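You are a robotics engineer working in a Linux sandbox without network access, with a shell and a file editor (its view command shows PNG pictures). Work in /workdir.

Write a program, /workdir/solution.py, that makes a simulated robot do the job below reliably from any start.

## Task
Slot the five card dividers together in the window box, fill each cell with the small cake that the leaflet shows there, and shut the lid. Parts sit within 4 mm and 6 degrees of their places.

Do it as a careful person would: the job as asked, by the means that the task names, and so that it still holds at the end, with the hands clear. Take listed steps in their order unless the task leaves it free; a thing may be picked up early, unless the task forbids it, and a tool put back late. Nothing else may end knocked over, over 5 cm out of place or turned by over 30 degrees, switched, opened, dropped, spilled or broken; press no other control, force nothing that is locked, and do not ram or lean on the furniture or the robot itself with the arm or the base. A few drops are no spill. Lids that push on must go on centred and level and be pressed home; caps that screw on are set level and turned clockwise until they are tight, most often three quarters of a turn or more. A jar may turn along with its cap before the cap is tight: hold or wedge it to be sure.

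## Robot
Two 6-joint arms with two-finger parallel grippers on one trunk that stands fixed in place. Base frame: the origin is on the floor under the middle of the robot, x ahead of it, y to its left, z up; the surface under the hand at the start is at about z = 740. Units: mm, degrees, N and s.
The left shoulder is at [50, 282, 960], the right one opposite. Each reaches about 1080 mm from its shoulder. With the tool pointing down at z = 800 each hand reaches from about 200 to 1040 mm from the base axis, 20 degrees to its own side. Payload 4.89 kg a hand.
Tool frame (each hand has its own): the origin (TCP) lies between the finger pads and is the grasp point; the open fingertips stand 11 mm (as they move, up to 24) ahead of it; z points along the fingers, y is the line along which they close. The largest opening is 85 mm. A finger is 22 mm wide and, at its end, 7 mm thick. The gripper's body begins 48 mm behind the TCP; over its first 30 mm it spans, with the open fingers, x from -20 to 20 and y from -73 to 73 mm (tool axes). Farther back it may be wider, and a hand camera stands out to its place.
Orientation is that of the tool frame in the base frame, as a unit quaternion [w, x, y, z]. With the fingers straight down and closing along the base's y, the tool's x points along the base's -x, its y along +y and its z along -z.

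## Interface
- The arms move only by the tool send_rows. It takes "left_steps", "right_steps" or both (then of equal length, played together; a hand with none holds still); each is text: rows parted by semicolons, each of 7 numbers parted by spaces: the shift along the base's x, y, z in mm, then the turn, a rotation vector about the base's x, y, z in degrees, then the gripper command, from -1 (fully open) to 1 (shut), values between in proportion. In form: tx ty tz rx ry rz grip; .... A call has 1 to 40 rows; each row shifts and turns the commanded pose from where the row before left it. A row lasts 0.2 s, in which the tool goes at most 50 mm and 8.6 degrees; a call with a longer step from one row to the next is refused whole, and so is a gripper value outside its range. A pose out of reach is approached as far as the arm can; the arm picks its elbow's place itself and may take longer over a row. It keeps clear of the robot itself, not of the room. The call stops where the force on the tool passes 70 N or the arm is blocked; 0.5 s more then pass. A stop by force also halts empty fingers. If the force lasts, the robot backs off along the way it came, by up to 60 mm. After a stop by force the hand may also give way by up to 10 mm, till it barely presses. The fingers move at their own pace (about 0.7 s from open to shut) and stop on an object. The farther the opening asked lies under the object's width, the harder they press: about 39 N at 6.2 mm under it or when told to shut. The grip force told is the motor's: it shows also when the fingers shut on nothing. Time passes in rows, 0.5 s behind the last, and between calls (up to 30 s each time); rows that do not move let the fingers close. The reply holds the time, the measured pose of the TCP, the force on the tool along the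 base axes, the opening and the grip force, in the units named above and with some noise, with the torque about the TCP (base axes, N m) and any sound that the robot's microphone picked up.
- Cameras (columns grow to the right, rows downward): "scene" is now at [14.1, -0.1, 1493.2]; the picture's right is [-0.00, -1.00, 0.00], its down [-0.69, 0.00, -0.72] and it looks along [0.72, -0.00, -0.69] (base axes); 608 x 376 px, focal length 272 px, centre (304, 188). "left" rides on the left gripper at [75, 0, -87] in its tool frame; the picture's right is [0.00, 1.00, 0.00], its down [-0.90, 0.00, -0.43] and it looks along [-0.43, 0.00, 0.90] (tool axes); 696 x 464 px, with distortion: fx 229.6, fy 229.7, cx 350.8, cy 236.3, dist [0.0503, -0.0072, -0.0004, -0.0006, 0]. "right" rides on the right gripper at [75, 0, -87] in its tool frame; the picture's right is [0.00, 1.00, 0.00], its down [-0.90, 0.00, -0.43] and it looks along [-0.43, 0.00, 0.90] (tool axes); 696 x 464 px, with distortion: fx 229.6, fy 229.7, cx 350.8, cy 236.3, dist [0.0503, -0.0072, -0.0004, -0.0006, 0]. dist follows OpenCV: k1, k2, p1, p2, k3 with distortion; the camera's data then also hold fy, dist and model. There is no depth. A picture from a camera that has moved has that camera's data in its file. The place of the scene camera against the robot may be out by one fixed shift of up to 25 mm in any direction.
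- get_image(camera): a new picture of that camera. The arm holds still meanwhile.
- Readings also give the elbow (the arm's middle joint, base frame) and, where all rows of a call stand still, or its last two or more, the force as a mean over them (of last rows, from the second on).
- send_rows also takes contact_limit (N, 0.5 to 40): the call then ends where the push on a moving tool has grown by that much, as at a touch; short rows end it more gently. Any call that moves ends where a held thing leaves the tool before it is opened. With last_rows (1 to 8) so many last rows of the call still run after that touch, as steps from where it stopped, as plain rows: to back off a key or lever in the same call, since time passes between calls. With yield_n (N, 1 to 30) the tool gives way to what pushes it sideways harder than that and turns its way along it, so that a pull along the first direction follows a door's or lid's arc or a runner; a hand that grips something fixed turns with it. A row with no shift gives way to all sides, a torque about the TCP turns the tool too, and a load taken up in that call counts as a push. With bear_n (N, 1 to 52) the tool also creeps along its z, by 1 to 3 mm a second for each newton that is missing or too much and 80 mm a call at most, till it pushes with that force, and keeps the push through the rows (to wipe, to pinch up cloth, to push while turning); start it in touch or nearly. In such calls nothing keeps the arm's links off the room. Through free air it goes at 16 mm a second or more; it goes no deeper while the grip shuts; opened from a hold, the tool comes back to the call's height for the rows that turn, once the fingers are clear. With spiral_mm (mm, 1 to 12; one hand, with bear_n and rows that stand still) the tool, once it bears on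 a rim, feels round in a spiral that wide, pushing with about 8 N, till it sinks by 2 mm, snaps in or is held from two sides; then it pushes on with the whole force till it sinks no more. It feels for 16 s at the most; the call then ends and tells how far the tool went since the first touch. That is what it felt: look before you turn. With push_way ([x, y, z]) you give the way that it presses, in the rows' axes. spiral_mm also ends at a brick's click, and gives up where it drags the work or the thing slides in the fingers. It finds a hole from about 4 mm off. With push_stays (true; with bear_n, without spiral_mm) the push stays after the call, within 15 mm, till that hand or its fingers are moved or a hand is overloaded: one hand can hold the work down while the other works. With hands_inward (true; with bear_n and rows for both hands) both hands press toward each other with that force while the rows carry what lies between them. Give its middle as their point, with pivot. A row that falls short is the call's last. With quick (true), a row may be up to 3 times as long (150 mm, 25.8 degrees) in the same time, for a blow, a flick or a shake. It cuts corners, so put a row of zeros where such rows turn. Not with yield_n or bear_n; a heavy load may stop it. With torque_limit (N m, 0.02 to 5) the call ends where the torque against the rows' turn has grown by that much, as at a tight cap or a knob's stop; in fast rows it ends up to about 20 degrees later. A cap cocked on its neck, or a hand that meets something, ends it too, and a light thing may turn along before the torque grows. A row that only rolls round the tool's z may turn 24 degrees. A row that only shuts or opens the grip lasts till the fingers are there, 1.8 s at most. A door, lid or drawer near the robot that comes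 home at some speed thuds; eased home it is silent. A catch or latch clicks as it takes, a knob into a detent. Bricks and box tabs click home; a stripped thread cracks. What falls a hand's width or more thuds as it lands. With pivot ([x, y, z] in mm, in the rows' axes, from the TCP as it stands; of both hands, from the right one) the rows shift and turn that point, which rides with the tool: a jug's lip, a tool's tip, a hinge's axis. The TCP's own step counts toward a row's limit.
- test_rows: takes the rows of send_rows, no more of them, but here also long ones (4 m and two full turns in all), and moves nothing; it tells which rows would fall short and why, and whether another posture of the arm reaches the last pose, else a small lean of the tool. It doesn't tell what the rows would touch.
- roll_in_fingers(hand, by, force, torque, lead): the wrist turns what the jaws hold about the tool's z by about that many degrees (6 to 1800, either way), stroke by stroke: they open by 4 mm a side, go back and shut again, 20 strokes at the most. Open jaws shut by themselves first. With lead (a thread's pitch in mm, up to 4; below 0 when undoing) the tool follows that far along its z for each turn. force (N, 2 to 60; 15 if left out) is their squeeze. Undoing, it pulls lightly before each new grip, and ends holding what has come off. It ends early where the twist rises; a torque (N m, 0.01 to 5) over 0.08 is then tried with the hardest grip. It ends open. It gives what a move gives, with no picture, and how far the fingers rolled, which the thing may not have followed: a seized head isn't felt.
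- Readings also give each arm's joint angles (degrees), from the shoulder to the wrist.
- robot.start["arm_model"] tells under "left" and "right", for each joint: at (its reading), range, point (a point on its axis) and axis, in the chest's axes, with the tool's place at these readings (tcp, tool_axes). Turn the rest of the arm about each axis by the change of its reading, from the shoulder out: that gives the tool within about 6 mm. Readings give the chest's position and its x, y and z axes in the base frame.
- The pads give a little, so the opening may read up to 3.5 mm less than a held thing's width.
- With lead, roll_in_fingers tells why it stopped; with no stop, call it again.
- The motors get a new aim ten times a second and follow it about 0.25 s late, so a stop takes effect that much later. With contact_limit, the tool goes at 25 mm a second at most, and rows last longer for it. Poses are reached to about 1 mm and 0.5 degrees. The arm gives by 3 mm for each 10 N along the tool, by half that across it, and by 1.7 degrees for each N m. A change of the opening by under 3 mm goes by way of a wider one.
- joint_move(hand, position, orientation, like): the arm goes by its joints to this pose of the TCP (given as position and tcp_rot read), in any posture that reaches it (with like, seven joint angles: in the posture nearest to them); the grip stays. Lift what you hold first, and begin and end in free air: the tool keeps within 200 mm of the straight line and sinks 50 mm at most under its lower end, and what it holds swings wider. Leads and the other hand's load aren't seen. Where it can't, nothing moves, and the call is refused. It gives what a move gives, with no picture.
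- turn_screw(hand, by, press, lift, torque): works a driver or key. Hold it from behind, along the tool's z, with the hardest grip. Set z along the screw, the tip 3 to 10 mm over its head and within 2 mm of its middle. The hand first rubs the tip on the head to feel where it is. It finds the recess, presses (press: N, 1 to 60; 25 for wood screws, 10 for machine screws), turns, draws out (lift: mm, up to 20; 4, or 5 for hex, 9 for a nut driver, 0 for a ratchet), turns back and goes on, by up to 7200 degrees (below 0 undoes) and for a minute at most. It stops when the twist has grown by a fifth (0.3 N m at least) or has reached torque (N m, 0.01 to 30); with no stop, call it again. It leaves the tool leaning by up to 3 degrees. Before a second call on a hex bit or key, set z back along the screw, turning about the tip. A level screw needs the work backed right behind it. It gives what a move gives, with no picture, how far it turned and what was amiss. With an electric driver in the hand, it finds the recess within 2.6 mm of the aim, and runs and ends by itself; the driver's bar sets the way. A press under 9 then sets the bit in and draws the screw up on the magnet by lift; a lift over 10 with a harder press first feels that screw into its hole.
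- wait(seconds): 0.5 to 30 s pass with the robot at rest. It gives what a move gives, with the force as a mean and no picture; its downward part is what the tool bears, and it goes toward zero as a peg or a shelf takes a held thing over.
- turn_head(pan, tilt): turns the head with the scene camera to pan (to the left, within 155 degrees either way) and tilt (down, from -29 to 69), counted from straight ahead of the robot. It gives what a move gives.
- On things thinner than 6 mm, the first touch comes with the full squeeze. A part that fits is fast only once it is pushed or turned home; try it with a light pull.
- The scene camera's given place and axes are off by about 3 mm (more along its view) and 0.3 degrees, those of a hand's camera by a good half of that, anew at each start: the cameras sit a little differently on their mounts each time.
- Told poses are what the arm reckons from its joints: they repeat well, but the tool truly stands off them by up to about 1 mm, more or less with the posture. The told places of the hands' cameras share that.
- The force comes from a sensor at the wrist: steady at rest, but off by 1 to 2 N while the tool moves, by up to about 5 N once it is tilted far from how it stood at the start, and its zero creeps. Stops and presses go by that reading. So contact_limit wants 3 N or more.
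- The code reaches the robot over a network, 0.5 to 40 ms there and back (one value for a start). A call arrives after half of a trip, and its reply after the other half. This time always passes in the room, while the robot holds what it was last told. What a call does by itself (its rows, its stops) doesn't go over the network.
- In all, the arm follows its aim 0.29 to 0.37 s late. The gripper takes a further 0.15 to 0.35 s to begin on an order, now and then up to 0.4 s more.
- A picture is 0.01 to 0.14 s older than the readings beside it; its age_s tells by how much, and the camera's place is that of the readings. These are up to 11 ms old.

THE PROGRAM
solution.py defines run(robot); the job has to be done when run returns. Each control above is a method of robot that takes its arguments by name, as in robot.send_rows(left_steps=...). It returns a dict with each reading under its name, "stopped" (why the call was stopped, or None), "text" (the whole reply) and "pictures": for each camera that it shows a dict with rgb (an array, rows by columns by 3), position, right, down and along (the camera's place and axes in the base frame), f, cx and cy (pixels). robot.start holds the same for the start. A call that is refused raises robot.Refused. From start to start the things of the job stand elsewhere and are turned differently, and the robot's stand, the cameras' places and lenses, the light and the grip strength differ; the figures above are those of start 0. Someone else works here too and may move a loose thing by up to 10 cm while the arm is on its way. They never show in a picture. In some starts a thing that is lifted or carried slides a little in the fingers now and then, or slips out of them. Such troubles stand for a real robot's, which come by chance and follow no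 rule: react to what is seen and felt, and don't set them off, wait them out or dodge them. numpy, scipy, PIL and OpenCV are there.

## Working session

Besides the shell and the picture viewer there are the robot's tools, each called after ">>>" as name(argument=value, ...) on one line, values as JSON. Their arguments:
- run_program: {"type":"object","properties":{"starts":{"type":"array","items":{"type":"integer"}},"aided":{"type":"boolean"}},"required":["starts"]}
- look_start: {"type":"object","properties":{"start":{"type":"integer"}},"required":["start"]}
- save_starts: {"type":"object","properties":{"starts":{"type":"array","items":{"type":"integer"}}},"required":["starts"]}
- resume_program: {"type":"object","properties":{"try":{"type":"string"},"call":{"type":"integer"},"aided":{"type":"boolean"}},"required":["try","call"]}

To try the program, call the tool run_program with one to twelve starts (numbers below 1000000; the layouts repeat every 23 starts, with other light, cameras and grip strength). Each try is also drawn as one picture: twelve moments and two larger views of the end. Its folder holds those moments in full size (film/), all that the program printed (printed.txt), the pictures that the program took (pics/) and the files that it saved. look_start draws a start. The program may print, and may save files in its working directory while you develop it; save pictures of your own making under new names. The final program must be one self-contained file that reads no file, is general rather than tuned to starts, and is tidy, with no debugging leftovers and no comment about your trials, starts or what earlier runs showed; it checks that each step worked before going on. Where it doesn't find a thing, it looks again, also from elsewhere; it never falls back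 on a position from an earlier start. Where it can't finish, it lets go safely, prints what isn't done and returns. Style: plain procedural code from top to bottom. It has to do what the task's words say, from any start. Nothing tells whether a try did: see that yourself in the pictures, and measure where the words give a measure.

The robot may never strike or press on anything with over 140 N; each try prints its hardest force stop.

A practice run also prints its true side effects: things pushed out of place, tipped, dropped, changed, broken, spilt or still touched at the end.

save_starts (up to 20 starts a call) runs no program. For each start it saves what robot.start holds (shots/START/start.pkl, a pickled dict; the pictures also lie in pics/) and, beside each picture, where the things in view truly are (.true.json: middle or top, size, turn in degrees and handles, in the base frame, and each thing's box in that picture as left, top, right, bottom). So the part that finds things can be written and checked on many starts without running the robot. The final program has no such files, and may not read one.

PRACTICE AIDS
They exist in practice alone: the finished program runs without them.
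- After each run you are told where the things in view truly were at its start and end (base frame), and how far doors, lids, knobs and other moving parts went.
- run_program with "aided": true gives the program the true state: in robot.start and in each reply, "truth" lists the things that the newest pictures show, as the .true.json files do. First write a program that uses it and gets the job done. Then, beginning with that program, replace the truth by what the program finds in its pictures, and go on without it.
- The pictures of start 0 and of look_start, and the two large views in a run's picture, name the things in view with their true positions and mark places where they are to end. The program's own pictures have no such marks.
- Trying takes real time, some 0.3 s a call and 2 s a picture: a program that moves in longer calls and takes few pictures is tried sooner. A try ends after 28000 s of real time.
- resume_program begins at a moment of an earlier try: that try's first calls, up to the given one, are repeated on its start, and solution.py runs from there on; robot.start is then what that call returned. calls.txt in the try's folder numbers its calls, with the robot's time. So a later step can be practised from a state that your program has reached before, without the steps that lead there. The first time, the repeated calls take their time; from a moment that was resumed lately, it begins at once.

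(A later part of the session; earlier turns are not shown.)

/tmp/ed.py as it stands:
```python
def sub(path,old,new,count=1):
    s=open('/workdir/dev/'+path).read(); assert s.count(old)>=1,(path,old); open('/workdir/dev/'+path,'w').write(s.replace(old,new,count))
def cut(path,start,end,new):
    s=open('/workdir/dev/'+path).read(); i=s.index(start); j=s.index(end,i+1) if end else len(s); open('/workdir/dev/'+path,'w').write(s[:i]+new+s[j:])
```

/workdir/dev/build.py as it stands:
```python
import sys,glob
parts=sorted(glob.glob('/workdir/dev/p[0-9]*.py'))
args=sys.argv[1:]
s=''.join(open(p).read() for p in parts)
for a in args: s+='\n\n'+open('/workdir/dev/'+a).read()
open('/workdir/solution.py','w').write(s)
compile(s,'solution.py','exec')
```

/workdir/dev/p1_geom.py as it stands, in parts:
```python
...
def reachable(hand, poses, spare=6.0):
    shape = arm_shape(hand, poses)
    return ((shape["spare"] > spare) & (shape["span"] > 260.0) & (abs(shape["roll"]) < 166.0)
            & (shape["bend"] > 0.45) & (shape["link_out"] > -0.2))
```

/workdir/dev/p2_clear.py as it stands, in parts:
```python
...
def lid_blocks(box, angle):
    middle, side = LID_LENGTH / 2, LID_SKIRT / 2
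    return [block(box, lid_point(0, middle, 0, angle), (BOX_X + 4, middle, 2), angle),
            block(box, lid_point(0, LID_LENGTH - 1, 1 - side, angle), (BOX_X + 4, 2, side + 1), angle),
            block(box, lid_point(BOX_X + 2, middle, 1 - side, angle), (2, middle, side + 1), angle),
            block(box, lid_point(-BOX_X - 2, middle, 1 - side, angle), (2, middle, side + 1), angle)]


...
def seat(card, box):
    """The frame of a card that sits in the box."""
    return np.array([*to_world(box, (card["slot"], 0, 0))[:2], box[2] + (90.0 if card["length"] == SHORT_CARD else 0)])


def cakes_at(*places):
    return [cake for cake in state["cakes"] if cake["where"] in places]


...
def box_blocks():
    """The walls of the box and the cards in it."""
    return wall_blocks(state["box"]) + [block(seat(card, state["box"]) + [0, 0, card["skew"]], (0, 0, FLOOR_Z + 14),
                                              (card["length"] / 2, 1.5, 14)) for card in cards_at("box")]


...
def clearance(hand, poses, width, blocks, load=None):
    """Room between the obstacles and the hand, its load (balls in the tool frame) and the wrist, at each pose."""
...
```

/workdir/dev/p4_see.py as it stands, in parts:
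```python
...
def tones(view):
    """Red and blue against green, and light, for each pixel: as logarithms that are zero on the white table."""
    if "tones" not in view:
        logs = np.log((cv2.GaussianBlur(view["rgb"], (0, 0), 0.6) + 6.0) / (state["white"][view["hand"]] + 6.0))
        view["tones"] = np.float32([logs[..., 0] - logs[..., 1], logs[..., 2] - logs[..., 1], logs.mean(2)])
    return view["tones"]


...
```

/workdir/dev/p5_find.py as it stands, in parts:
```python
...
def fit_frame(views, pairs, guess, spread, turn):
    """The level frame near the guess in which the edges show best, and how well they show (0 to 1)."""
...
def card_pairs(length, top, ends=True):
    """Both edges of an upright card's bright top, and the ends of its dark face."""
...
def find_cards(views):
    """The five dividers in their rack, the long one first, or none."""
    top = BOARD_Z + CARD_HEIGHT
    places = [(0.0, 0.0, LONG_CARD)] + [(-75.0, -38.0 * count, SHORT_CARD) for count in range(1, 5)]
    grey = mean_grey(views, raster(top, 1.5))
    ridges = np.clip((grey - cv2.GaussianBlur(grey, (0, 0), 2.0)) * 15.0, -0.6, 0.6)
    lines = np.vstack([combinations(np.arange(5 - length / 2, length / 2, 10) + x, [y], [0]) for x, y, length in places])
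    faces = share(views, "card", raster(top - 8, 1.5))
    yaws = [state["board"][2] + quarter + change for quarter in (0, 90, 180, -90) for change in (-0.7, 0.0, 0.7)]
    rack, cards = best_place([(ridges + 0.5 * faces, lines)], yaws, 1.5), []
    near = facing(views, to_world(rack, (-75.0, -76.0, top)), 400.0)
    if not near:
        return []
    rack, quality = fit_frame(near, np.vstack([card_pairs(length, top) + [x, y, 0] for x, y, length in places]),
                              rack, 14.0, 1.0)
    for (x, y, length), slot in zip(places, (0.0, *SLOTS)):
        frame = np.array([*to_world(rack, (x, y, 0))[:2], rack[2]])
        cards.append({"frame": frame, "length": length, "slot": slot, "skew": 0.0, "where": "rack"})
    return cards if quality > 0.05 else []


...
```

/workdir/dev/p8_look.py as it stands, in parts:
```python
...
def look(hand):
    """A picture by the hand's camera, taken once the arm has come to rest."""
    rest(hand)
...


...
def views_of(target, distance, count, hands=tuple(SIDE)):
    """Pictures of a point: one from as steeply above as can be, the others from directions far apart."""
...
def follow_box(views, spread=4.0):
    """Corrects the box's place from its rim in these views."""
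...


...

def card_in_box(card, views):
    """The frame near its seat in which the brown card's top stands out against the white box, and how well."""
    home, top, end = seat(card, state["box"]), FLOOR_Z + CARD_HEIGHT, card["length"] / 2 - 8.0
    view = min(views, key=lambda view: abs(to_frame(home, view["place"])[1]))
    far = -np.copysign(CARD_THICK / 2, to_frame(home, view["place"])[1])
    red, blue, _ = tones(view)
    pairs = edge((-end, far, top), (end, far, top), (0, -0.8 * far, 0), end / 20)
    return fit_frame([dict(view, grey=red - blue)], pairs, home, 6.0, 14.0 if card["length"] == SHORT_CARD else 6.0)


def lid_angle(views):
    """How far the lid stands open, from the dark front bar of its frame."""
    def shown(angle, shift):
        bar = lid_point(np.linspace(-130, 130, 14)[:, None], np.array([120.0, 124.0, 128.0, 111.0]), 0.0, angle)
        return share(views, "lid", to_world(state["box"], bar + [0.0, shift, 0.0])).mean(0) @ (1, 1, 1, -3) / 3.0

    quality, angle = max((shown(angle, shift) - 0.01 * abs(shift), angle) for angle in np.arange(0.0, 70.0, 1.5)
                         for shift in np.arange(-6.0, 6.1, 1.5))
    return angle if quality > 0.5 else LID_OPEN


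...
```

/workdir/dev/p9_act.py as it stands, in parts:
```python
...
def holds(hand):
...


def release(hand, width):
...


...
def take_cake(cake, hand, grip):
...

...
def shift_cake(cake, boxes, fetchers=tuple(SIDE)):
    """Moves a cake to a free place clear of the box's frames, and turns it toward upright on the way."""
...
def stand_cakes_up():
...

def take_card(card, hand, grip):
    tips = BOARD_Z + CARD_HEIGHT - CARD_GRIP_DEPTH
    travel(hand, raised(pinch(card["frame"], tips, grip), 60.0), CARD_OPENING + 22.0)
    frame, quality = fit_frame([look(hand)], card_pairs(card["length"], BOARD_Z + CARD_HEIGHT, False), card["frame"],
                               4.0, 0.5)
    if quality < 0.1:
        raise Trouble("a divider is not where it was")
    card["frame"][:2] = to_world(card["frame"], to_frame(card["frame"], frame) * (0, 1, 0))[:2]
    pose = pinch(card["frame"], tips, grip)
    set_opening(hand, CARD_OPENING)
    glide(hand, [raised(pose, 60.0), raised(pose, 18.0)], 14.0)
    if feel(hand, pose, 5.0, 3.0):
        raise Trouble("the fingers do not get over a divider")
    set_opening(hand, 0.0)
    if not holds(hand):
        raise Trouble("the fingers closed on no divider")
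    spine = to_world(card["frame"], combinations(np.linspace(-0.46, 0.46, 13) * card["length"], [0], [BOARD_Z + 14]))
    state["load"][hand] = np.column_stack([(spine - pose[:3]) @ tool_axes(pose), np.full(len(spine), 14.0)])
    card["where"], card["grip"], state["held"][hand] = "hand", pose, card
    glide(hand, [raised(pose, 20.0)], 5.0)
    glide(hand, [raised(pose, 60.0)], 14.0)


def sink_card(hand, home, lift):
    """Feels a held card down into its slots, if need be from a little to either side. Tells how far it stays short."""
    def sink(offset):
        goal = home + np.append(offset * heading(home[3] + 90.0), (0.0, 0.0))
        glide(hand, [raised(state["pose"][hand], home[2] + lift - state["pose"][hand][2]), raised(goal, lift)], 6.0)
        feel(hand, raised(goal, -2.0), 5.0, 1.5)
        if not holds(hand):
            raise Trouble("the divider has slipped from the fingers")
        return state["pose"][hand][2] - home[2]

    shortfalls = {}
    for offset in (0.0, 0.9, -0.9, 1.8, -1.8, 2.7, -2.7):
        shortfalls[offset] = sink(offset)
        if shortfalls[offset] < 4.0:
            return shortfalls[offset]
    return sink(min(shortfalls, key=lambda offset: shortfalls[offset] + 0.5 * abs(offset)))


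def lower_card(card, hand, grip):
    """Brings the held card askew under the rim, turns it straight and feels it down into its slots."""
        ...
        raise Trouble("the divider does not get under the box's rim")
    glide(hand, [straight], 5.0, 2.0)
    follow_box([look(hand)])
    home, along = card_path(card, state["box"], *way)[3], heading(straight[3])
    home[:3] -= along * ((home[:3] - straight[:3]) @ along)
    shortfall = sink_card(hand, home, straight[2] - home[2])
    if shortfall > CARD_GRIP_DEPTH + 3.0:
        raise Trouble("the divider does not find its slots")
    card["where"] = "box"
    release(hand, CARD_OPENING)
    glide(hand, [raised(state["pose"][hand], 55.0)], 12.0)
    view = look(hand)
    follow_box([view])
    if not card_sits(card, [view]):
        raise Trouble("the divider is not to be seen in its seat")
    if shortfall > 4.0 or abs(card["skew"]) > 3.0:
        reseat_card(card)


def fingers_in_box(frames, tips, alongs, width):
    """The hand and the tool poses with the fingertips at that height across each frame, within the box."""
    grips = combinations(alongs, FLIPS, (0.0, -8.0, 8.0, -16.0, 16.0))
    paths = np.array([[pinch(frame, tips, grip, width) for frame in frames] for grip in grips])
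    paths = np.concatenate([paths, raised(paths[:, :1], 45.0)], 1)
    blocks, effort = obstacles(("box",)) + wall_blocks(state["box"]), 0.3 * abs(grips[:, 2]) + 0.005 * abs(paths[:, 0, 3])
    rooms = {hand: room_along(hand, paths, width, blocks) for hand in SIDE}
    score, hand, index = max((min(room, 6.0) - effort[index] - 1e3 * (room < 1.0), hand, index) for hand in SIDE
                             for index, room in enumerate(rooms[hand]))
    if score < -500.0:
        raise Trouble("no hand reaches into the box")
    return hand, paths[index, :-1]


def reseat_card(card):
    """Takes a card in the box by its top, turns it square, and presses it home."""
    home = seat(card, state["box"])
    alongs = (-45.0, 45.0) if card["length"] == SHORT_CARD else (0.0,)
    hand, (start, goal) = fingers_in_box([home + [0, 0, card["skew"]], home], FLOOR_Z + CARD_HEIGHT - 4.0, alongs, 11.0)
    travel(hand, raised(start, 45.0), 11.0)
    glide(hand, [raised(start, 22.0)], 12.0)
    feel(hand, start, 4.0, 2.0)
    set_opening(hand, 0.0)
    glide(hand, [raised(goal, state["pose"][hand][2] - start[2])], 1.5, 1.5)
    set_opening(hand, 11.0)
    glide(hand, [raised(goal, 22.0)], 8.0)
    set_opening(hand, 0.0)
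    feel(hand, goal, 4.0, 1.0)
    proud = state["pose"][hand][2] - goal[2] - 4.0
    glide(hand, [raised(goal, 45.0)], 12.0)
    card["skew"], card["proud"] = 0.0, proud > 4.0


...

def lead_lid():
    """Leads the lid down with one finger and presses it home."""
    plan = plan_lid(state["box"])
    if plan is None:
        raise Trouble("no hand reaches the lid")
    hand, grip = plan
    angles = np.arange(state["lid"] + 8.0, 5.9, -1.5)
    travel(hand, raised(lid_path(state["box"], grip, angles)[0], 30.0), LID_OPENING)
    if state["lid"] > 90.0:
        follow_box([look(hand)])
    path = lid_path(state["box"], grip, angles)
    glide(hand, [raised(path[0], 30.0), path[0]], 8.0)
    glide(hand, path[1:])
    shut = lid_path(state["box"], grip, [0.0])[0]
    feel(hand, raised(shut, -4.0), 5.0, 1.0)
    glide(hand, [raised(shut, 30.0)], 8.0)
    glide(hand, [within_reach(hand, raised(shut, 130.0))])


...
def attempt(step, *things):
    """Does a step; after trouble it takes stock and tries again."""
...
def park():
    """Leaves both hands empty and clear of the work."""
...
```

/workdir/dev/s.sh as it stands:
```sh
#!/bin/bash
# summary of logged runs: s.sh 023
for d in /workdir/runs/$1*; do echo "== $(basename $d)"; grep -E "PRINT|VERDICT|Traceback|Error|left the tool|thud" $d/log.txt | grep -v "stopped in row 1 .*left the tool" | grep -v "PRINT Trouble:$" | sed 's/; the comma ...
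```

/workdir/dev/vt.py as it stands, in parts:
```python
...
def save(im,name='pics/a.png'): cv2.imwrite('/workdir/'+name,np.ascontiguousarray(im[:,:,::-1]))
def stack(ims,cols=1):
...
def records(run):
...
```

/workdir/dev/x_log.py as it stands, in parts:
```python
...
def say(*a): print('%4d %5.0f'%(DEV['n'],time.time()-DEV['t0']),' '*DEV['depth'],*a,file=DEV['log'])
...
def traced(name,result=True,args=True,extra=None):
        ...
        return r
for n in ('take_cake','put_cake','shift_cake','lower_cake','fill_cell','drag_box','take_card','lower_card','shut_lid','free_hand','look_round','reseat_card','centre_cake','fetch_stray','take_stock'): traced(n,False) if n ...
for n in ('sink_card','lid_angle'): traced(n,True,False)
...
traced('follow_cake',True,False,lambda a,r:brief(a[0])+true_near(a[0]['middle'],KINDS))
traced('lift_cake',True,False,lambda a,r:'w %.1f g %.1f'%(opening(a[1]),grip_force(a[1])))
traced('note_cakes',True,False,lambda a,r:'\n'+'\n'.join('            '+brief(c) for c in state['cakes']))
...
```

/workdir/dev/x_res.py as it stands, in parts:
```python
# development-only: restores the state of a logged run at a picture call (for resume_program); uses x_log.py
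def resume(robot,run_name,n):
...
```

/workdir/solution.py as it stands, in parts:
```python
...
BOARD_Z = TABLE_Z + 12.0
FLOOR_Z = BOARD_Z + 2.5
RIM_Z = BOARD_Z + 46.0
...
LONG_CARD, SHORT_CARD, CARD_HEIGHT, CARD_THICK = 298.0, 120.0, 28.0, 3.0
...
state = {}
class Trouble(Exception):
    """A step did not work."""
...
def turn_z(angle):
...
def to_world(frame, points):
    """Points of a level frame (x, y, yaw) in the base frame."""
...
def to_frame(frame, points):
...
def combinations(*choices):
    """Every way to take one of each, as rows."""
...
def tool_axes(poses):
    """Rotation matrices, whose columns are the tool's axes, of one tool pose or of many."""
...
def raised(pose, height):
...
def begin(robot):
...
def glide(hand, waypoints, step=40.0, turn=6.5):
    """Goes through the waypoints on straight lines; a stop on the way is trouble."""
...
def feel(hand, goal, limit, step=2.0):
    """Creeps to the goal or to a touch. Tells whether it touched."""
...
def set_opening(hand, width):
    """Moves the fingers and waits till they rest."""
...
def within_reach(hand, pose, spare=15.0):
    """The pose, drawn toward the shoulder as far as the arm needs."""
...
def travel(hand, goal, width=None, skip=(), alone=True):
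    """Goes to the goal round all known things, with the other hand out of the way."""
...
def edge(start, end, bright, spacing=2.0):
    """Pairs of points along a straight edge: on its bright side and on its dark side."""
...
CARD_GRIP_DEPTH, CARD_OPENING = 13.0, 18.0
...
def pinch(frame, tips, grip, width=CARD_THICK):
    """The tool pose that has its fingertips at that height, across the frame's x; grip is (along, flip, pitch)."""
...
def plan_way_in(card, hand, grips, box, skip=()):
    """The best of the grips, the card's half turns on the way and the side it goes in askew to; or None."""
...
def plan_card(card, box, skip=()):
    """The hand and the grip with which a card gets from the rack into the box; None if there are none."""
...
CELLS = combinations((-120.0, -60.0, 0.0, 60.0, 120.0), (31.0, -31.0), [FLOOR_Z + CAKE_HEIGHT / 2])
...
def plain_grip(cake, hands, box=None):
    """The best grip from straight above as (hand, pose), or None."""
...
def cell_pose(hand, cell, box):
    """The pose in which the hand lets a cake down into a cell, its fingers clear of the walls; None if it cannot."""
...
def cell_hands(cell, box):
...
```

```bash
cd /workdir; grep -E "before|after|start|end|F " runs/028_start112/log.txt | cut -c1-330 | head -40; for d in runs/027* runs/029*; do grep VERDICT $d/log.txt | grep -o "sh([^)]*)" | sed -E 's/.* y(-?[0-9]+) .*/\1/' | tr '\n' ' '; echo -n "| "; done
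```

```text
1009   902  start sh(y-0 t3) sh(y-0 t3) sh(y-0 t2) sh(y-0 t0) ste(0.7,-0.4 t0) ste(0.5,-0.1 t0) ses(0.6,0.4 t0) ses(0.8,0.1 t0) coc(-0.0,0.3 t0) coc(-0.3,0.6 t0) cho(0.4,-0.1 t0) cho(0.1,0.2 t0) yam(1.8,-0.8 t0) yam(-0.8,1.1 t0)
1013   908  before sh(y-0 t3) sh(y-0 t3) sh(y-0 t2) sh(y-0 t0) ste(0.7,-0.4 t0) ste(0.5,-0.1 t0) ses(0.6,0.4 t0) ses(0.8,0.1 t0) coc(-0.0,0.3 t0) coc(-0.3,0.6 t0) cho(0.4,-0.1 t0) cho(0.1,0.2 t0) yam(1.8,-0.8 t0) yam(-0.8,1.1 t0)
1016   912  F [-1.  -0.7  0.8]
1017   915  F [-0.6 -0.4  0.9]
1022   920  after (np.float64(-120.0), np.float64(31.0), 792.5) (4, 0) p1.5 sh(y-0 t3) sh(y-0 t3) sh(y-0 t2) sh(y-0 t0) ste(0.7,-0.4 t0) ste(2.4,0.5 t0) ses(0.6,0.4 t0) ses(0.8,0.1 t0) coc(-0.0,0.3 t0) coc(-0.3,0.6 t0) cho(0.4,-0.1 t0) cho(0.1,0.2 t0) yam(1.8,-0.8 t0) yam(-0.8,1.1 t0)
1025   923  before sh(y-0 t3) sh(y-0 t3) sh(y-0 t2) sh(y-0 t0) ste(0.7,-0.4 t0) ste(2.4,0.5 t0) ses(0.6,0.4 t0) ses(0.8,0.1 t0) coc(-0.0,0.3 t0) coc(-0.3,0.6 t0) cho(0.4,-0.1 t0) cho(0.1,0.2 t0) yam(1.8,-0.8 t0) yam(-0.8,1.1 t0)
1028   927  F [-0.6 -0.1  1.4]
1029   929  F [-1.2 -0.1  0.5]
1034   934  after (np.float64(-60.0), np.float64(31.0), 792.5) (0, 4) p1.5 sh(y-0 t3) sh(y-0 t3) sh(y-0 t2) sh(y-0 t0) ste(0.7,-0.4 t0) ste(2.4,0.5 t0) ses(0.9,2.6 t0) ses(0.8,0.1 t0) coc(-0.0,0.3 t0) coc(-0.3,0.6 t0) cho(0.4,-0.1 t0) cho(0.1,0.2 t0) yam(1.8,-0.8 t0) yam(-0.8,1.1 t0)
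1037   937  before sh(y-0 t3) sh(y-0 t3) sh(y-0 t2) sh(y-0 t0) ste(0.7,-0.4 t0) ste(2.4,0.5 t0) ses(0.9,2.6 t0) ses(0.8,0.1 t0) coc(-0.0,0.3 t0) coc(-0.3,0.6 t0) cho(0.4,-0.1 t0) cho(0.1,0.2 t0) yam(1.8,-0.8 t0) yam(-0.8,1.1 t0)
1040   941  F [ 0.  -0.2  1.7]
1041   943  F [-0.3 -1.3  1.8]
1046   948  after (np.float64(0.0), np.float64(31.0), 792.5) (-4, 0) p3.0 sh(y-0 t3) sh(y-0 t3) sh(y-0 t2) sh(y-0 t0) ste(0.7,-0.4 t0) ste(2.4,0.5 t0) ses(0.9,2.6 t0) ses(0.8,0.1 t0) coc(-0.0,0.3 t0) coc(-2.2,-0.0 t0) cho(0.4,-0.1 t0) cho(0.1,0.2 t0) yam(1.8,-0.8 t0) yam(-0.8,1.1 t0)
1049   951  before sh(y-0 t3) sh(y-0 t3) sh(y-0 t2) sh(y-0 t0) ste(0.7,-0.4 t0) ste(2.4,0.5 t0) ses(0.9,2.6 t0) ses(0.8,0.1 t0) coc(-0.0,0.3 t0) coc(-2.2,-0.0 t0) cho(0.4,-0.1 t0) cho(0.1,0.2 t0) yam(1.8,-0.8 t0) yam(-0.8,1.1 t0)
1052   955  F [-0.8 -0.3  1.6]
1053   957  F [-0.7 -0.4  2.4]
1058   962  after (np.float64(60.0), np.float64(-31.0), 792.5) (0, -4) p3.0 sh(y-0 t3) sh(y-0 t3) sh(y-0 t2) sh(y-0 t0) ste(0.7,-0.4 t0) ste(2.4,0.5 t0) ses(0.9,2.6 t0) ses(0.8,0.1 t0) coc(-0.0,0.3 t0) coc(-2.2,-0.0 t0) cho(1.0,-2.0 t0) cho(0.1,0.2 t0) yam(1.8,-0.8 t0) yam(-0.8,1.1 t0)
1061   964  before sh(y-0 t3) sh(y-0 t3) sh(y-0 t2) sh(y-0 t0) ste(0.7,-0.4 t0) ste(2.4,0.5 t0) ses(0.9,2.6 t0) ses(0.8,0.1 t0) coc(-0.0,0.3 t0) coc(-2.2,-0.0 t0) cho(1.0,-2.0 t0) cho(0.1,0.2 t0) yam(1.8,-0.8 t0) yam(-0.8,1.1 t0)
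1064   968  F [-0.3 -0.1  1.5]
1065   970  F [-0.6  0.5  1.4]
1070   974  after (np.float64(120.0), np.float64(-31.0), 792.5) (3, 3) p2.0 sh(y-0 t3) sh(y-0 t3) sh(y-0 t2) sh(y-0 t0) ste(0.7,-0.4 t0) ste(2.4,0.5 t0) ses(0.9,2.6 t0) ses(0.8,0.1 t0) coc(-0.0,0.3 t0) coc(-2.2,-0.0 t0) cho(1.0,-2.0 t0) cho(0.1,0.2 t0) yam(1.8,-0.8 t0) yam(1.4,3.9 t0)
1073   977  before sh(y-0 t3) sh(y-0 t3) sh(y-0 t2) sh(y-0 t0) ste(0.7,-0.4 t0) ste(2.4,0.5 t0) ses(0.9,2.6 t0) ses(0.8,0.1 t0) coc(-0.0,0.3 t0) coc(-2.2,-0.0 t0) cho(1.0,-2.0 t0) cho(0.1,0.2 t0) yam(1.8,-0.8 t0) yam(1.4,3.9 t0)
1075   980  rows left [707.7 -42.4 806.1] F [-1.1  0.2  4.1] w 0.0 g 18.3 
1076   981  rows left [707.7 -42.4 806.1] F [-1.1 -0.1  4.1] w 0.0 g 18.4 
1076   981  F [-1.1 -0.1  4.1]
1077   982  rows left [706.7 -45.2 806.3] F [0.2 2.3 4.8] w 0.0 g 18.5 
1077   982  F [0.2 2.3 4.8]
1082   987  after (30, -49, 782.5) (5, 0) p1.0 sh(y-0 t2) sh(y-0 t2) sh(y-0 t3) sh(y-0 t3) ste(0.7,-0.4 t0) ste(2.1,1.5 t0) ses(0.6,3.6 t0) ses(0.8,0.1 t0) coc(-0.0,0.3 t0) coc(-2.2,-0.0 t0) cho(0.7,-1.0 t0) cho(0.1,0.2 t0) yam(1.8,-0.8 t0) yam(1.4,3.9 t0)
1085   989  before sh(y-0 t2) sh(y-0 t2) sh(y-0 t3) sh(y-0 t3) ste(0.7,-0.4 t0) ste(2.1,1.5 t0) ses(0.6,3.6 t0) ses(0.8,0.1 t0) coc(-0.0,0.3 t0) coc(-2.2,-0.0 t0) cho(0.7,-1.0 t0) cho(0.1,0.2 t0) yam(1.8,-0.8 t0) yam(1.4,3.9 t0)
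1088   992  F [-0.4 -0.1  1.5]
1089   994  F [0.  1.4 2.1]
1094   998  after (-30, 49, 782.5) (5, 0) p0.3 sh(y-0 t1) sh(y-1 t3) sh(y-0 t3) sh(y-0 t3) ste(0.7,-0.4 t0) ste(2.1,1.5 t0) ses(0.6,3.6 t0) ses(0.8,0.1 t0) coc(-0.0,0.3 t0) coc(0.0,-0.3 t0) cho(0.7,-1.0 t0) cho(0.1,0.2 t0) yam(1.8,-0.8 t0) yam(1.4,3.9 t0)
1105  1010  end sh(y0 t1) sh(y-1 t3) sh(y0 t3) sh(y0 t3) ste(0.8,-0.6 t0) ste(2.0,1.3 t0) ses(0.5,3.5 t0) ses(0.9,0.0 t0) coc(0.0,0.3 t0) coc(-0.0,-0.3 t0) cho(0.7,-0.9 t0) cho(0.1,0.3 t0) yam(1.7,-0.6 t0) yam(1.4,4.2 t0)
1113  1035   rows right [671.1   0.9 814.2] F [-1.5  0.   4.2] w 71.0 g 0.6 
-0 -0 -0 -0 | 1 -0 -0 -0 | 0 -9 6 0 | -1 0 0 0 | 0 0 -1 -1 | 1 1 1 1 | -1 -1 -1 -1 | 1 -0 1 1 | -0 1 -0 1 | 0 0 0 0 | 0 -1 0 -1 | 1 0 1 0 | -58 -58 -58 -58 | 0 0 0 0 | | | -0 1 1 1 | 0 0 0 0 | 0 0 0 0 | 0 -1 0 0 | 
```

```bash
cd /workdir; python3 - <<'E'
import sys; sys.path.insert(0,'/tmp')
from ed import *
cut('p8_look.py','def card_in_box','def lid_angle','''def note_card(card, views):
    """Notes from the brown edge of its top whether a card is in its seat, loose beside or above it, or not there."""
    home, top, end = seat(card, state["box"]), FLOOR_Z + CARD_HEIGHT, card["length"] / 2 - 8.0
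    view = min(views, key=lambda view: abs(to_frame(home, view["place"])[1]))
    far = -np.copysign(CARD_THICK / 2, to_frame(home, view["place"])[1])
    red, blue, _ = tones(view)
    pairs, short = edge((-end, far, top), (end, far, top), (0, -0.8 * far, 0), end / 20), card["length"] == SHORT_CARD
    frame, quality = fit_frame([dict(view, grey=red - blue)], pairs, home, 6.0, 14.0 if short else 6.0)
    beside = not short and abs(to_frame(home, to_world(frame, pairs[[0, -1], 0]))[:, 1] - far / 5).max() > 3.8
    if quality < 0.18:
        card["where"] = "lost"
    else:
        card["where"] = "loose" if beside or card["proud"] > 7.0 else "box"
        card["off"] = (frame - home) * (beside, beside, 1.0)


''')
sub('p5_find.py','"skew": 0.0, "where": "rack"}','"off": np.zeros(3), "proud": 0.0,\n                      "where": "rack"}')
sub('p2_clear.py','seat(card, state["box"]) + [0, 0, card["skew"]], (0','seat(card, state["box"]) + card["off"], (0')
cut('p9_act.py','def take_card','def sink_card','''def pick_card(card, hand, grip, frame, foot):
    """Pinches a card that stands in this frame with its foot at that height, and lifts it."""
    pose = pinch(frame, foot + CARD_HEIGHT - CARD_GRIP_DEPTH, grip)
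    set_opening(hand, CARD_OPENING)
    travel(hand, raised(pose, 60.0))
    glide(hand, [raised(pose, 18.0)], 14.0)
    if feel(hand, pose, 5.0, 3.0):
        raise Trouble("the fingers do not get over a divider")
    set_opening(hand, 0.0)
    if not holds(hand):
        raise Trouble("the fingers closed on no divider")
    spine = to_world(frame, combinations(np.linspace(-0.46, 0.46, 13) * card["length"], [0], [foot + 14]))
    state["load"][hand] = np.column_stack([(spine - pose[:3]) @ tool_axes(pose), np.full(len(spine), 14.0)])
    card.update(where="hand", grip=pinch(card["frame"], BOARD_Z + CARD_HEIGHT - CARD_GRIP_DEPTH, grip))
    state["held"][hand] = card
    glide(hand, [raised(pose, 20.0)], 5.0)
    glide(hand, [raised(pose, 60.0)], 14.0)


def take_card(card, hand, grip):
    """Takes a card from the rack, or from where it stands loose in the box."""
    if card["where"] == "loose":
        turn = plan_way_in(card, hand, [grip], state["box"])[1]
        pick_card(card, hand, grip, seat(card, state["box"]) + card["off"] + [0, 0, turn], FLOOR_Z + card["proud"])
        return
    travel(hand, raised(pinch(card["frame"], BOARD_Z + CARD_HEIGHT - CARD_GRIP_DEPTH, grip), 60.0), CARD_OPENING + 22.0)
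    frame, quality = fit_frame([look(hand)], card_pairs(card["length"], BOARD_Z + CARD_HEIGHT, False), card["frame"],
                               4.0, 0.5)
    if quality < 0.1:
        raise Trouble("a divider is not where it was")
    card["frame"][:2] = to_world(card["frame"], to_frame(card["frame"], frame) * (0, 1, 0))[:2]
    pick_card(card, hand, grip, card["frame"], BOARD_Z)


''')
cut('p9_act.py','    card["where"] = "box"\n    release','def fingers_in_box','''    card.update(where="loose", proud=0.0, off=np.zeros(3))
    release(hand, CARD_OPENING)
    glide(hand, [raised(state["pose"][hand], 55.0)], 12.0)
    view = look(hand)
    follow_box([view])
    if shortfall > 4.0:
        press_card(card)
    note_card(card, [view])
    if card["where"] != "box":
        raise Trouble("the divider does not sit in its place")


''')
cut('p9_act.py','def reseat_card','def lead_lid','''def press_card(card):
    """Presses a card home by its middle, and notes how far its top still stands too high."""
    hand, (pose,) = fingers_in_box([seat(card, state["box"])], FLOOR_Z + CARD_HEIGHT, (0.0,), 0.0)
    travel(hand, raised(pose, 45.0), 0.0)
    glide(hand, [raised(pose, 22.0)], 12.0)
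    feel(hand, raised(pose, -3.0), 6.0, 1.0)
    card["proud"] = max(0.0, state["pose"][hand][2] - pose[2])
    glide(hand, [raised(pose, 45.0)], 12.0)


def square_card(card):
    """Takes a short card in the box by the top of one end and turns it square."""
    home = seat(card, state["box"])
    hand, (start, goal) = fingers_in_box([home + card["off"], home], FLOOR_Z + CARD_HEIGHT - 3.5, (-45.0, 45.0), 9.0)
    travel(hand, raised(start, 45.0), 9.0)
    glide(hand, [raised(start, 22.0)], 12.0)
    feel(hand, start, 4.0, 2.0)
    set_opening(hand, 0.0)
    glide(hand, [raised(goal, state["pose"][hand][2] - start[2])], 1.5, 1.5)
    set_opening(hand, 9.0)
    glide(hand, [raised(goal, 22.0)], 8.0)
    glide(hand, [raised(goal, 45.0)], 12.0)


def set_card(card):
    if card["where"] == "box":
        return
    if card["where"] == "lost":
        card["where"] = "rack"
    plan = plan_card(card, state["box"])
    if plan is None and plan_card(card, state["box"], state["cakes"]):
        shift_cake(min(cakes_at("table"), key=lambda cake: np.linalg.norm(cake["middle"][:2] - card["frame"][:2])),
                   [state["box"]])
        plan = plan_card(card, state["box"])
    if plan is None:
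        raise Trouble("no hand can bring a divider to the box")
    take_card(card, *plan)
    lower_card(card, *plan)


''')
sub('x_log.py',"'reseat_card',","'square_card','press_card',")
sub('x_log.py',"traced('lift_cake'","traced('note_card',True,False,lambda a,r:'%s %s off %s proud %.1f'%(a[0]['slot'],a[0]['where'],a[0]['off'],a[0]['proud']))\ntraced('lift_cake'")
E
cat > dev/x_t3.py <<'E'
def tidy_box(): pass
def box_views():
    V=[views_of(to_world(state['box'],(x,0,RIM_Z-12)),190.0,1)[0] for x in (-90,0,90)]
    return V+views_of(to_world(state['box'],(0,0,RIM_Z-12)),230.0,3)[1:]
def drop_cell(cell,rng):
    for _ in range(4):
        stand_cakes_up(); hands=cell_hands(cell,state['box'])
        cakes=[c for c in cakes_at('table') if c['kind']==state['kinds'][cell]]
        ways=[(c,*g) for c in cakes if (g:=plain_grip(c,hands))]
        if not ways: shift_cake(cakes[0],[state['box']],hands); continue
        cake,hand,grip=ways[0]; take_cake(cake,hand,grip)
        pose=raised(cell_pose(hand,cell,state['box']),50)
        off=np.array([rng.uniform(-24,24),-np.sign(CELLS[cell][1])*rng.uniform(-20,24),0])
        pose[:3]+=turn_z(state['box'][2])@off; pose[2]+=rng.uniform(0,15)
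        travel(hand,pose); cake.update(where='dropped',cell=cell); release(hand,60); say('DROP',cell,off)
        glide(hand,[within_reach(hand,raised(pose,40))]); box_views(); return
def run2(robot):
    begin(robot)
    attempt(look_round); attempt(read_leaflet); attempt(bring_box_near)
    for card in state['cards']: attempt(set_card,card)
    rng=np.random.default_rng(int(abs(state['box'][0])*1000))
    order=rng.permutation(10)
    for cell in order[:5]: attempt(fill_cell,int(cell))
    box_views()
    try:
        for cell in order[5:]: drop_cell(int(cell),rng)
    except Trouble as t: print(t)
    park()
_run=run2
E
python3 dev/build.py x_log.py x_t3.py; python3 -c "import ast;ast.parse(open('solution.py').read())"
```

```text
(no output)
```

>>> run_program(starts=[141,142], aided=true)

```text
start 141: the program ran to its end; ended at 892 s after 575 calls; force stops 0; side effects: none; picture: runs/031_start141/film.png
truly, at the start (base frame, mm): window box middle [840.0, -5.0, 775.0], turned -93.0 degrees; long divider middle [788.0, -210.0, 766.0], turned 0.0 degrees; short divider middle [713.0, -248.0, 766.0], turned 0.0 degrees; short divider middle [713.0, -286.0, 766.0], turned 0.0 degrees; short divider middle [713.0, -324.0, 766.0], turned 0.0 degrees; short divider middle [713.0, -362.0, 766.0], turned 0.0 degrees; steamed cake middle [685.0, 225.0, 771.0], turned 98.0 degrees; steamed cake middle [686.0, 154.0, 771.0], turned 170.0 degrees; sesame ball middle [974.0, -270.0, 759.0], turned -90.0 degrees; sesame ball middle [716.0, 71.0, 771.0], turned 33.0 degrees; coconut cake middle [657.0, 364.0, 759.0], turned -69.0 degrees; coconut cake middle [660.0, -61.0, 771.0], turned -111.0 degrees; chocolate cake middle [844.0, 293.0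, 771.0], turned -16.0 degrees; chocolate cake middle [944.0, 249.0, 771.0], turned -148.0 degrees; yam cake middle [991.0, -369.0, 759.0], turned 108.0 degrees; yam cake middle [677.0, -422.0, 759.0], turned 6.0 degrees
truly, at the end (base frame, mm): window box middle [803.0, -6.0, 775.0], turned -113.0 degrees; long divider middle [803.0, -6.0, 769.0], turned 67.0 degrees; short divider middle [838.0, 77.0, 769.0], turned -23.0 degrees; short divider middle [815.0, 22.0, 769.0], turned -23.0 degrees; short divider middle [791.0, -33.0, 769.0], turned -33.0 degrees; short divider middle [768.0, -89.0, 769.0], turned -29.0 degrees; steamed cake middle [872.0, 103.0, 776.0], turned 66.0 degrees; steamed cake middle [820.0, 116.0, 774.0], turned -106.0 degrees; sesame ball middle [854.0, 37.0, 774.0], turned -65.0 degrees; sesame ball middle [796.0, 59.0, 774.0], turned 26.0 degrees; coconut cake middle [775.0, 4.0, 774.0], turned -18.0 degrees; coconut cake middle [832.0, -18.0, 774.0], turned -104.0 degrees; chocolate cake middle [802.0, -79.0, 776.0], turned 17.0 degrees; chocolate cake middle [745.0, -40.0, 776.0], turned 147.0 degrees; yam cake middle [738.0, -100.0, 774.0], turned 128.0 degrees; yam cake middle [786.0, -131.0, 774.0], turned -59.0 degrees
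Trouble: a cake is not where it was

start 142: the program ran to its end; ended at 719 s after 474 calls; force stops 0; side effects: none; picture: runs/031_start142/film.png
truly, at the start (base frame, mm): window box middle [866.0, -70.0, 775.0], turned -90.0 degrees; long divider middle [788.0, -260.0, 766.0], turned 0.0 degrees; short divider middle [713.0, -298.0, 766.0], turned 0.0 degrees; short divider middle [713.0, -336.0, 766.0], turned 0.0 degrees; short divider middle [713.0, -374.0, 766.0], turned 0.0 degrees; short divider middle [713.0, -412.0, 766.0], turned 0.0 degrees; steamed cake middle [640.0, 98.0, 771.0], turned -146.0 degrees; steamed cake middle [756.0, 72.0, 771.0], turned -11.0 degrees; sesame ball middle [718.0, -487.0, 759.0], turned -157.0 degrees; sesame ball middle [748.0, 324.0, 759.0], turned -33.0 degrees; coconut cake middle [740.0, -21.0, 771.0], turned -29.0 degrees; coconut cake middle [755.0, -90.0, 771.0], turned -18.0 degrees; chocolate cake middle [911.0, 262.0, 771.0], turned -174.0 degrees; chocolate cake middle [915.0, 201.0, 771.0], turned 83.0 degrees; yam cake middle [982.0, -454.0, 759.0], turned -53.0 degrees; yam cake middle [817.0, -379.0, 771.0], turned -42.0 degrees
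truly, at the end (base frame, mm): window box middle [740.0, -56.0, 775.0], turned -159.0 degrees; long divider middle [740.0, -56.0, 769.0], turned 21.0 degrees; short divider middle [824.0, -25.0, 769.0], turned -69.0 degrees; short divider middle [768.0, -46.0, 769.0], turned -60.0 degrees; short divider middle [712.0, -66.0, 769.0], turned -66.0 degrees; short divider middle [655.0, -88.0, 769.0], turned -82.0 degrees; steamed cake middle [719.0, 88.0, 771.0], turned -145.0 degrees; steamed cake middle [840.0, 14.0, 774.0], turned 55.0 degrees; sesame ball middle [806.0, -64.0, 774.0], turned 164.0 degrees; sesame ball middle [787.0, -6.0, 774.0], turned -69.0 degrees; coconut cake middle [731.0, -27.0, 774.0], turned -85.0 degrees; coconut cake middle [759.0, -81.0, 774.0], turned -73.0 degrees; chocolate cake middle [673.0, -48.0, 774.0], turned -169.0 degrees; chocolate cake middle [689.0, -118.0, 776.0], turned -164.0 degrees; yam cake middle [982.0, -454.0, 759.0], turned -53.0 degrees; yam cake middle [817.0, -379.0, 771.0], turned -42.0 degrees
truly, parts that move: door turns from 0 (shut) to 100 (open) degrees: 0 at the start, 0 to 0 on the way, 0 at the end; window box lid turns from 0 (shut) to 125 (open) degrees: 126.3 at the start, 126.3 to 127.4 on the way, 127.4 at the end
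the left hand finds no way to [873. -47. 871. -24.   6.]
```

```bash
cd /workdir; dev/s.sh 031 600; grep -h note_card runs/031*/log.txt | cut -c1-100; cat > /tmp/v.py <<'E'
import sys; sys.path.insert(0,'/workdir/dev')
from off import *
ims=[]
for run in sys.argv[1:]:
    D=[d for d in vt.records(run) if 'box_views' in d['tag']]
    D=D[-5:]
    ims+= [D[k]['cam']['rgb'][:380,70:630] for k in (0,1,2)]
save(stack(ims,3))
E
python3 /tmp/v.py 031_start141 031_start142
```

```text
== 031_start141
 206   306  PRINT a cake is not where it was
 574   827  VERDICT n=15 lo(0.0,0.0,0 y-0 t0) sh(-0.1,0.3,0 y-0 t3) sh(-0.5,0.3,0 y-0 t3) !!sh(-0.5,-0.6,0 y-10 t0) !!sh(0.1,-0.3,0 y-6 t1) !!ste(-7.2,-9.4,2 t91) ste(0.9,-0.4,0 t0) ses(0.6,-0.5,0 t0) ses(2.7,-0.5,0 t0) coc(1.6,1.3,0 t0) coc(-0.1,0.4,0 t0) !!cho(7.7,-3.7,2 t76) !!cho(-6.2,-9.4,2 t76) !!yam(-8.2,7.3,0 t0) yam(1.9,1.6,0 t0)
== 031_start142
 463   676  PRINT the left hand finds no way to [873. -47. 871. -24.   6.]
 473   691  VERDICT n=15 lo(0.0,0.0,0 y0 t0) sh(0.5,0.4,0 y0 t2) !!sh(0.3,0.4,0 y9 t0) sh(-0.3,-0.4,0 y3 t1) !!sh(0.8,0.2,0 y-13 t0) !!ste(89.2,-111.2,-2 t0) ste(1.8,0.5,0 t0) ses(1.0,-0.4,0 t0) ses(-1.5,0.6,0 t0) coc(-1.7,0.7,0 t0) !!coc(-9.0,-0.9,0 t0) cho(-0.0,0.0,0 t0) !!cho(9.5,9.2,2 t136) !!yam(-207.2,426.6,-14 t0) !!yam(-79.0,298.5,-2 t0)
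  70    98   = note_card None 0.0 box off [0. 0. 0.] proud 0.0
  96   133   = note_card None -90.0 box off [ 0.   0.  -0.2] proud 0.0
 122   173   = note_card None -30.0 box off [ 0.   0.  -1.3] proud 0.0
 148   220   = note_card None 30.0 box off [ 0.   0.  -0.5] proud 0.0
 174   264   = note_card None 90.0 box off [ 0.  0. -1.] proud 0.0
 141   194   = note_card None 0.0 box off [-0.  0.  0.] proud 0.0
 167   242   = note_card None -90.0 box off [-0.   0.  -0.2] proud 0.0
 193   284   = note_card None -30.0 box off [ 0.  -0.  -0.4] proud 0.0
 219   330   = note_card None 30.0 box off [-0.  0.  0.] proud 0.0
 245   379   = note_card None 90.0 box off [-0.   0.  -0.6] proud 0.0
```

View /workdir/pics/a.png

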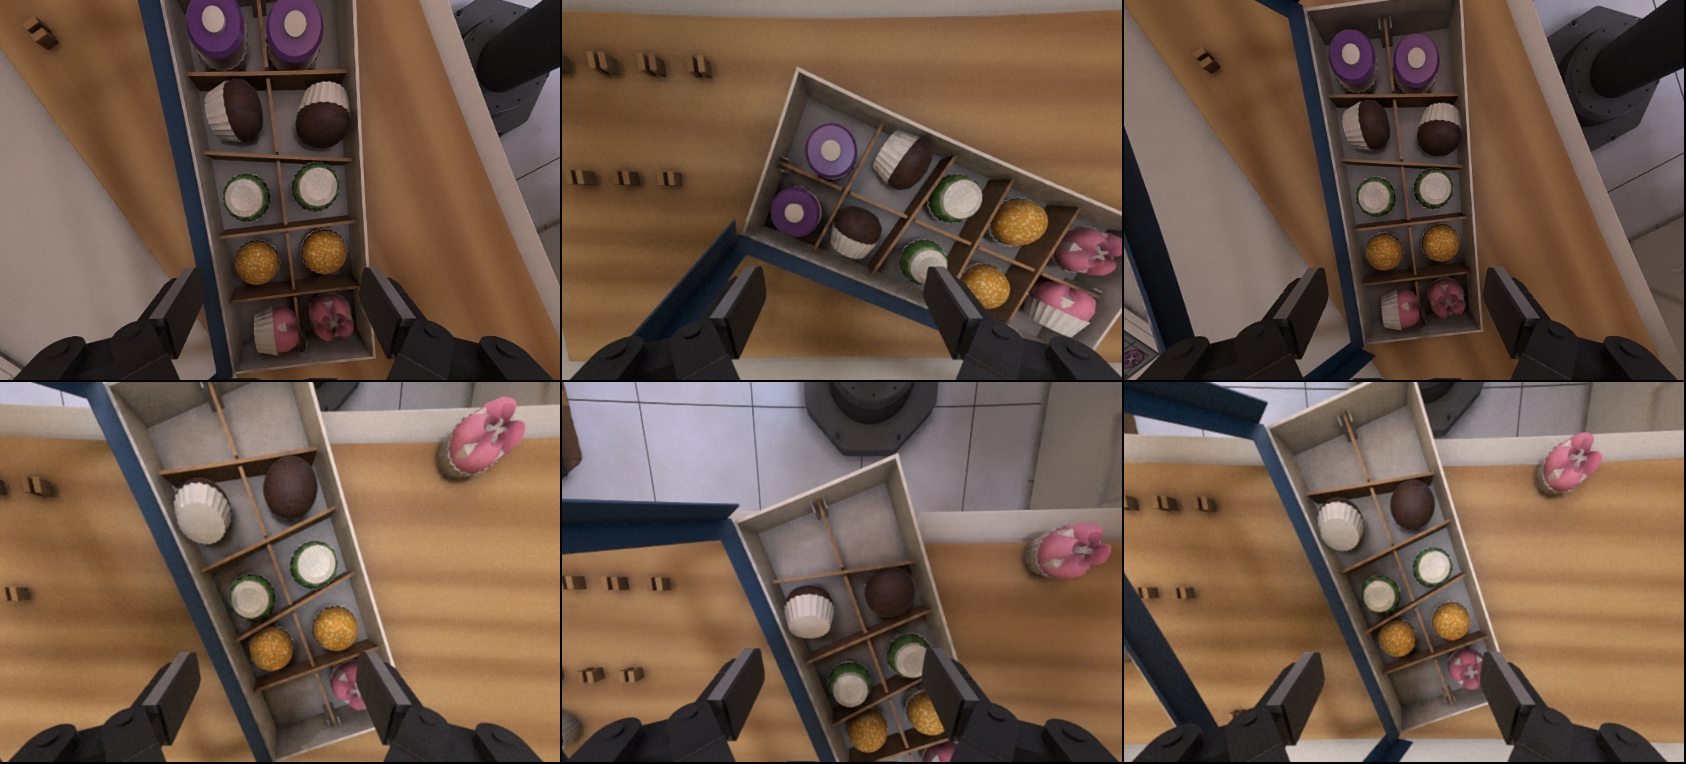

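```bash
cd /workdir; python3 - <<'E'
import sys; sys.path.insert(0,'/tmp')
from ed import *
sub('x_t3.py',"""        pose[:3]+=turn_z(state['box'][2])@off; pose[2]+=rng.uniform(0,15)
        travel(hand,pose); cake""","""        travel(hand,pose); pose[:3]+=turn_z(state['box'][2])@off; pose[2]+=rng.uniform(0,15)
        if clearance(hand,pose,60,lid_blocks(state['box'],state['lid']))[0]>5 and reachable(hand,pose)[0]: glide(hand,[pose])
        pose=state['pose'][hand]; cake""")
E
python3 dev/build.py x_log.py x_t3.py
```

```text
(no output)
```

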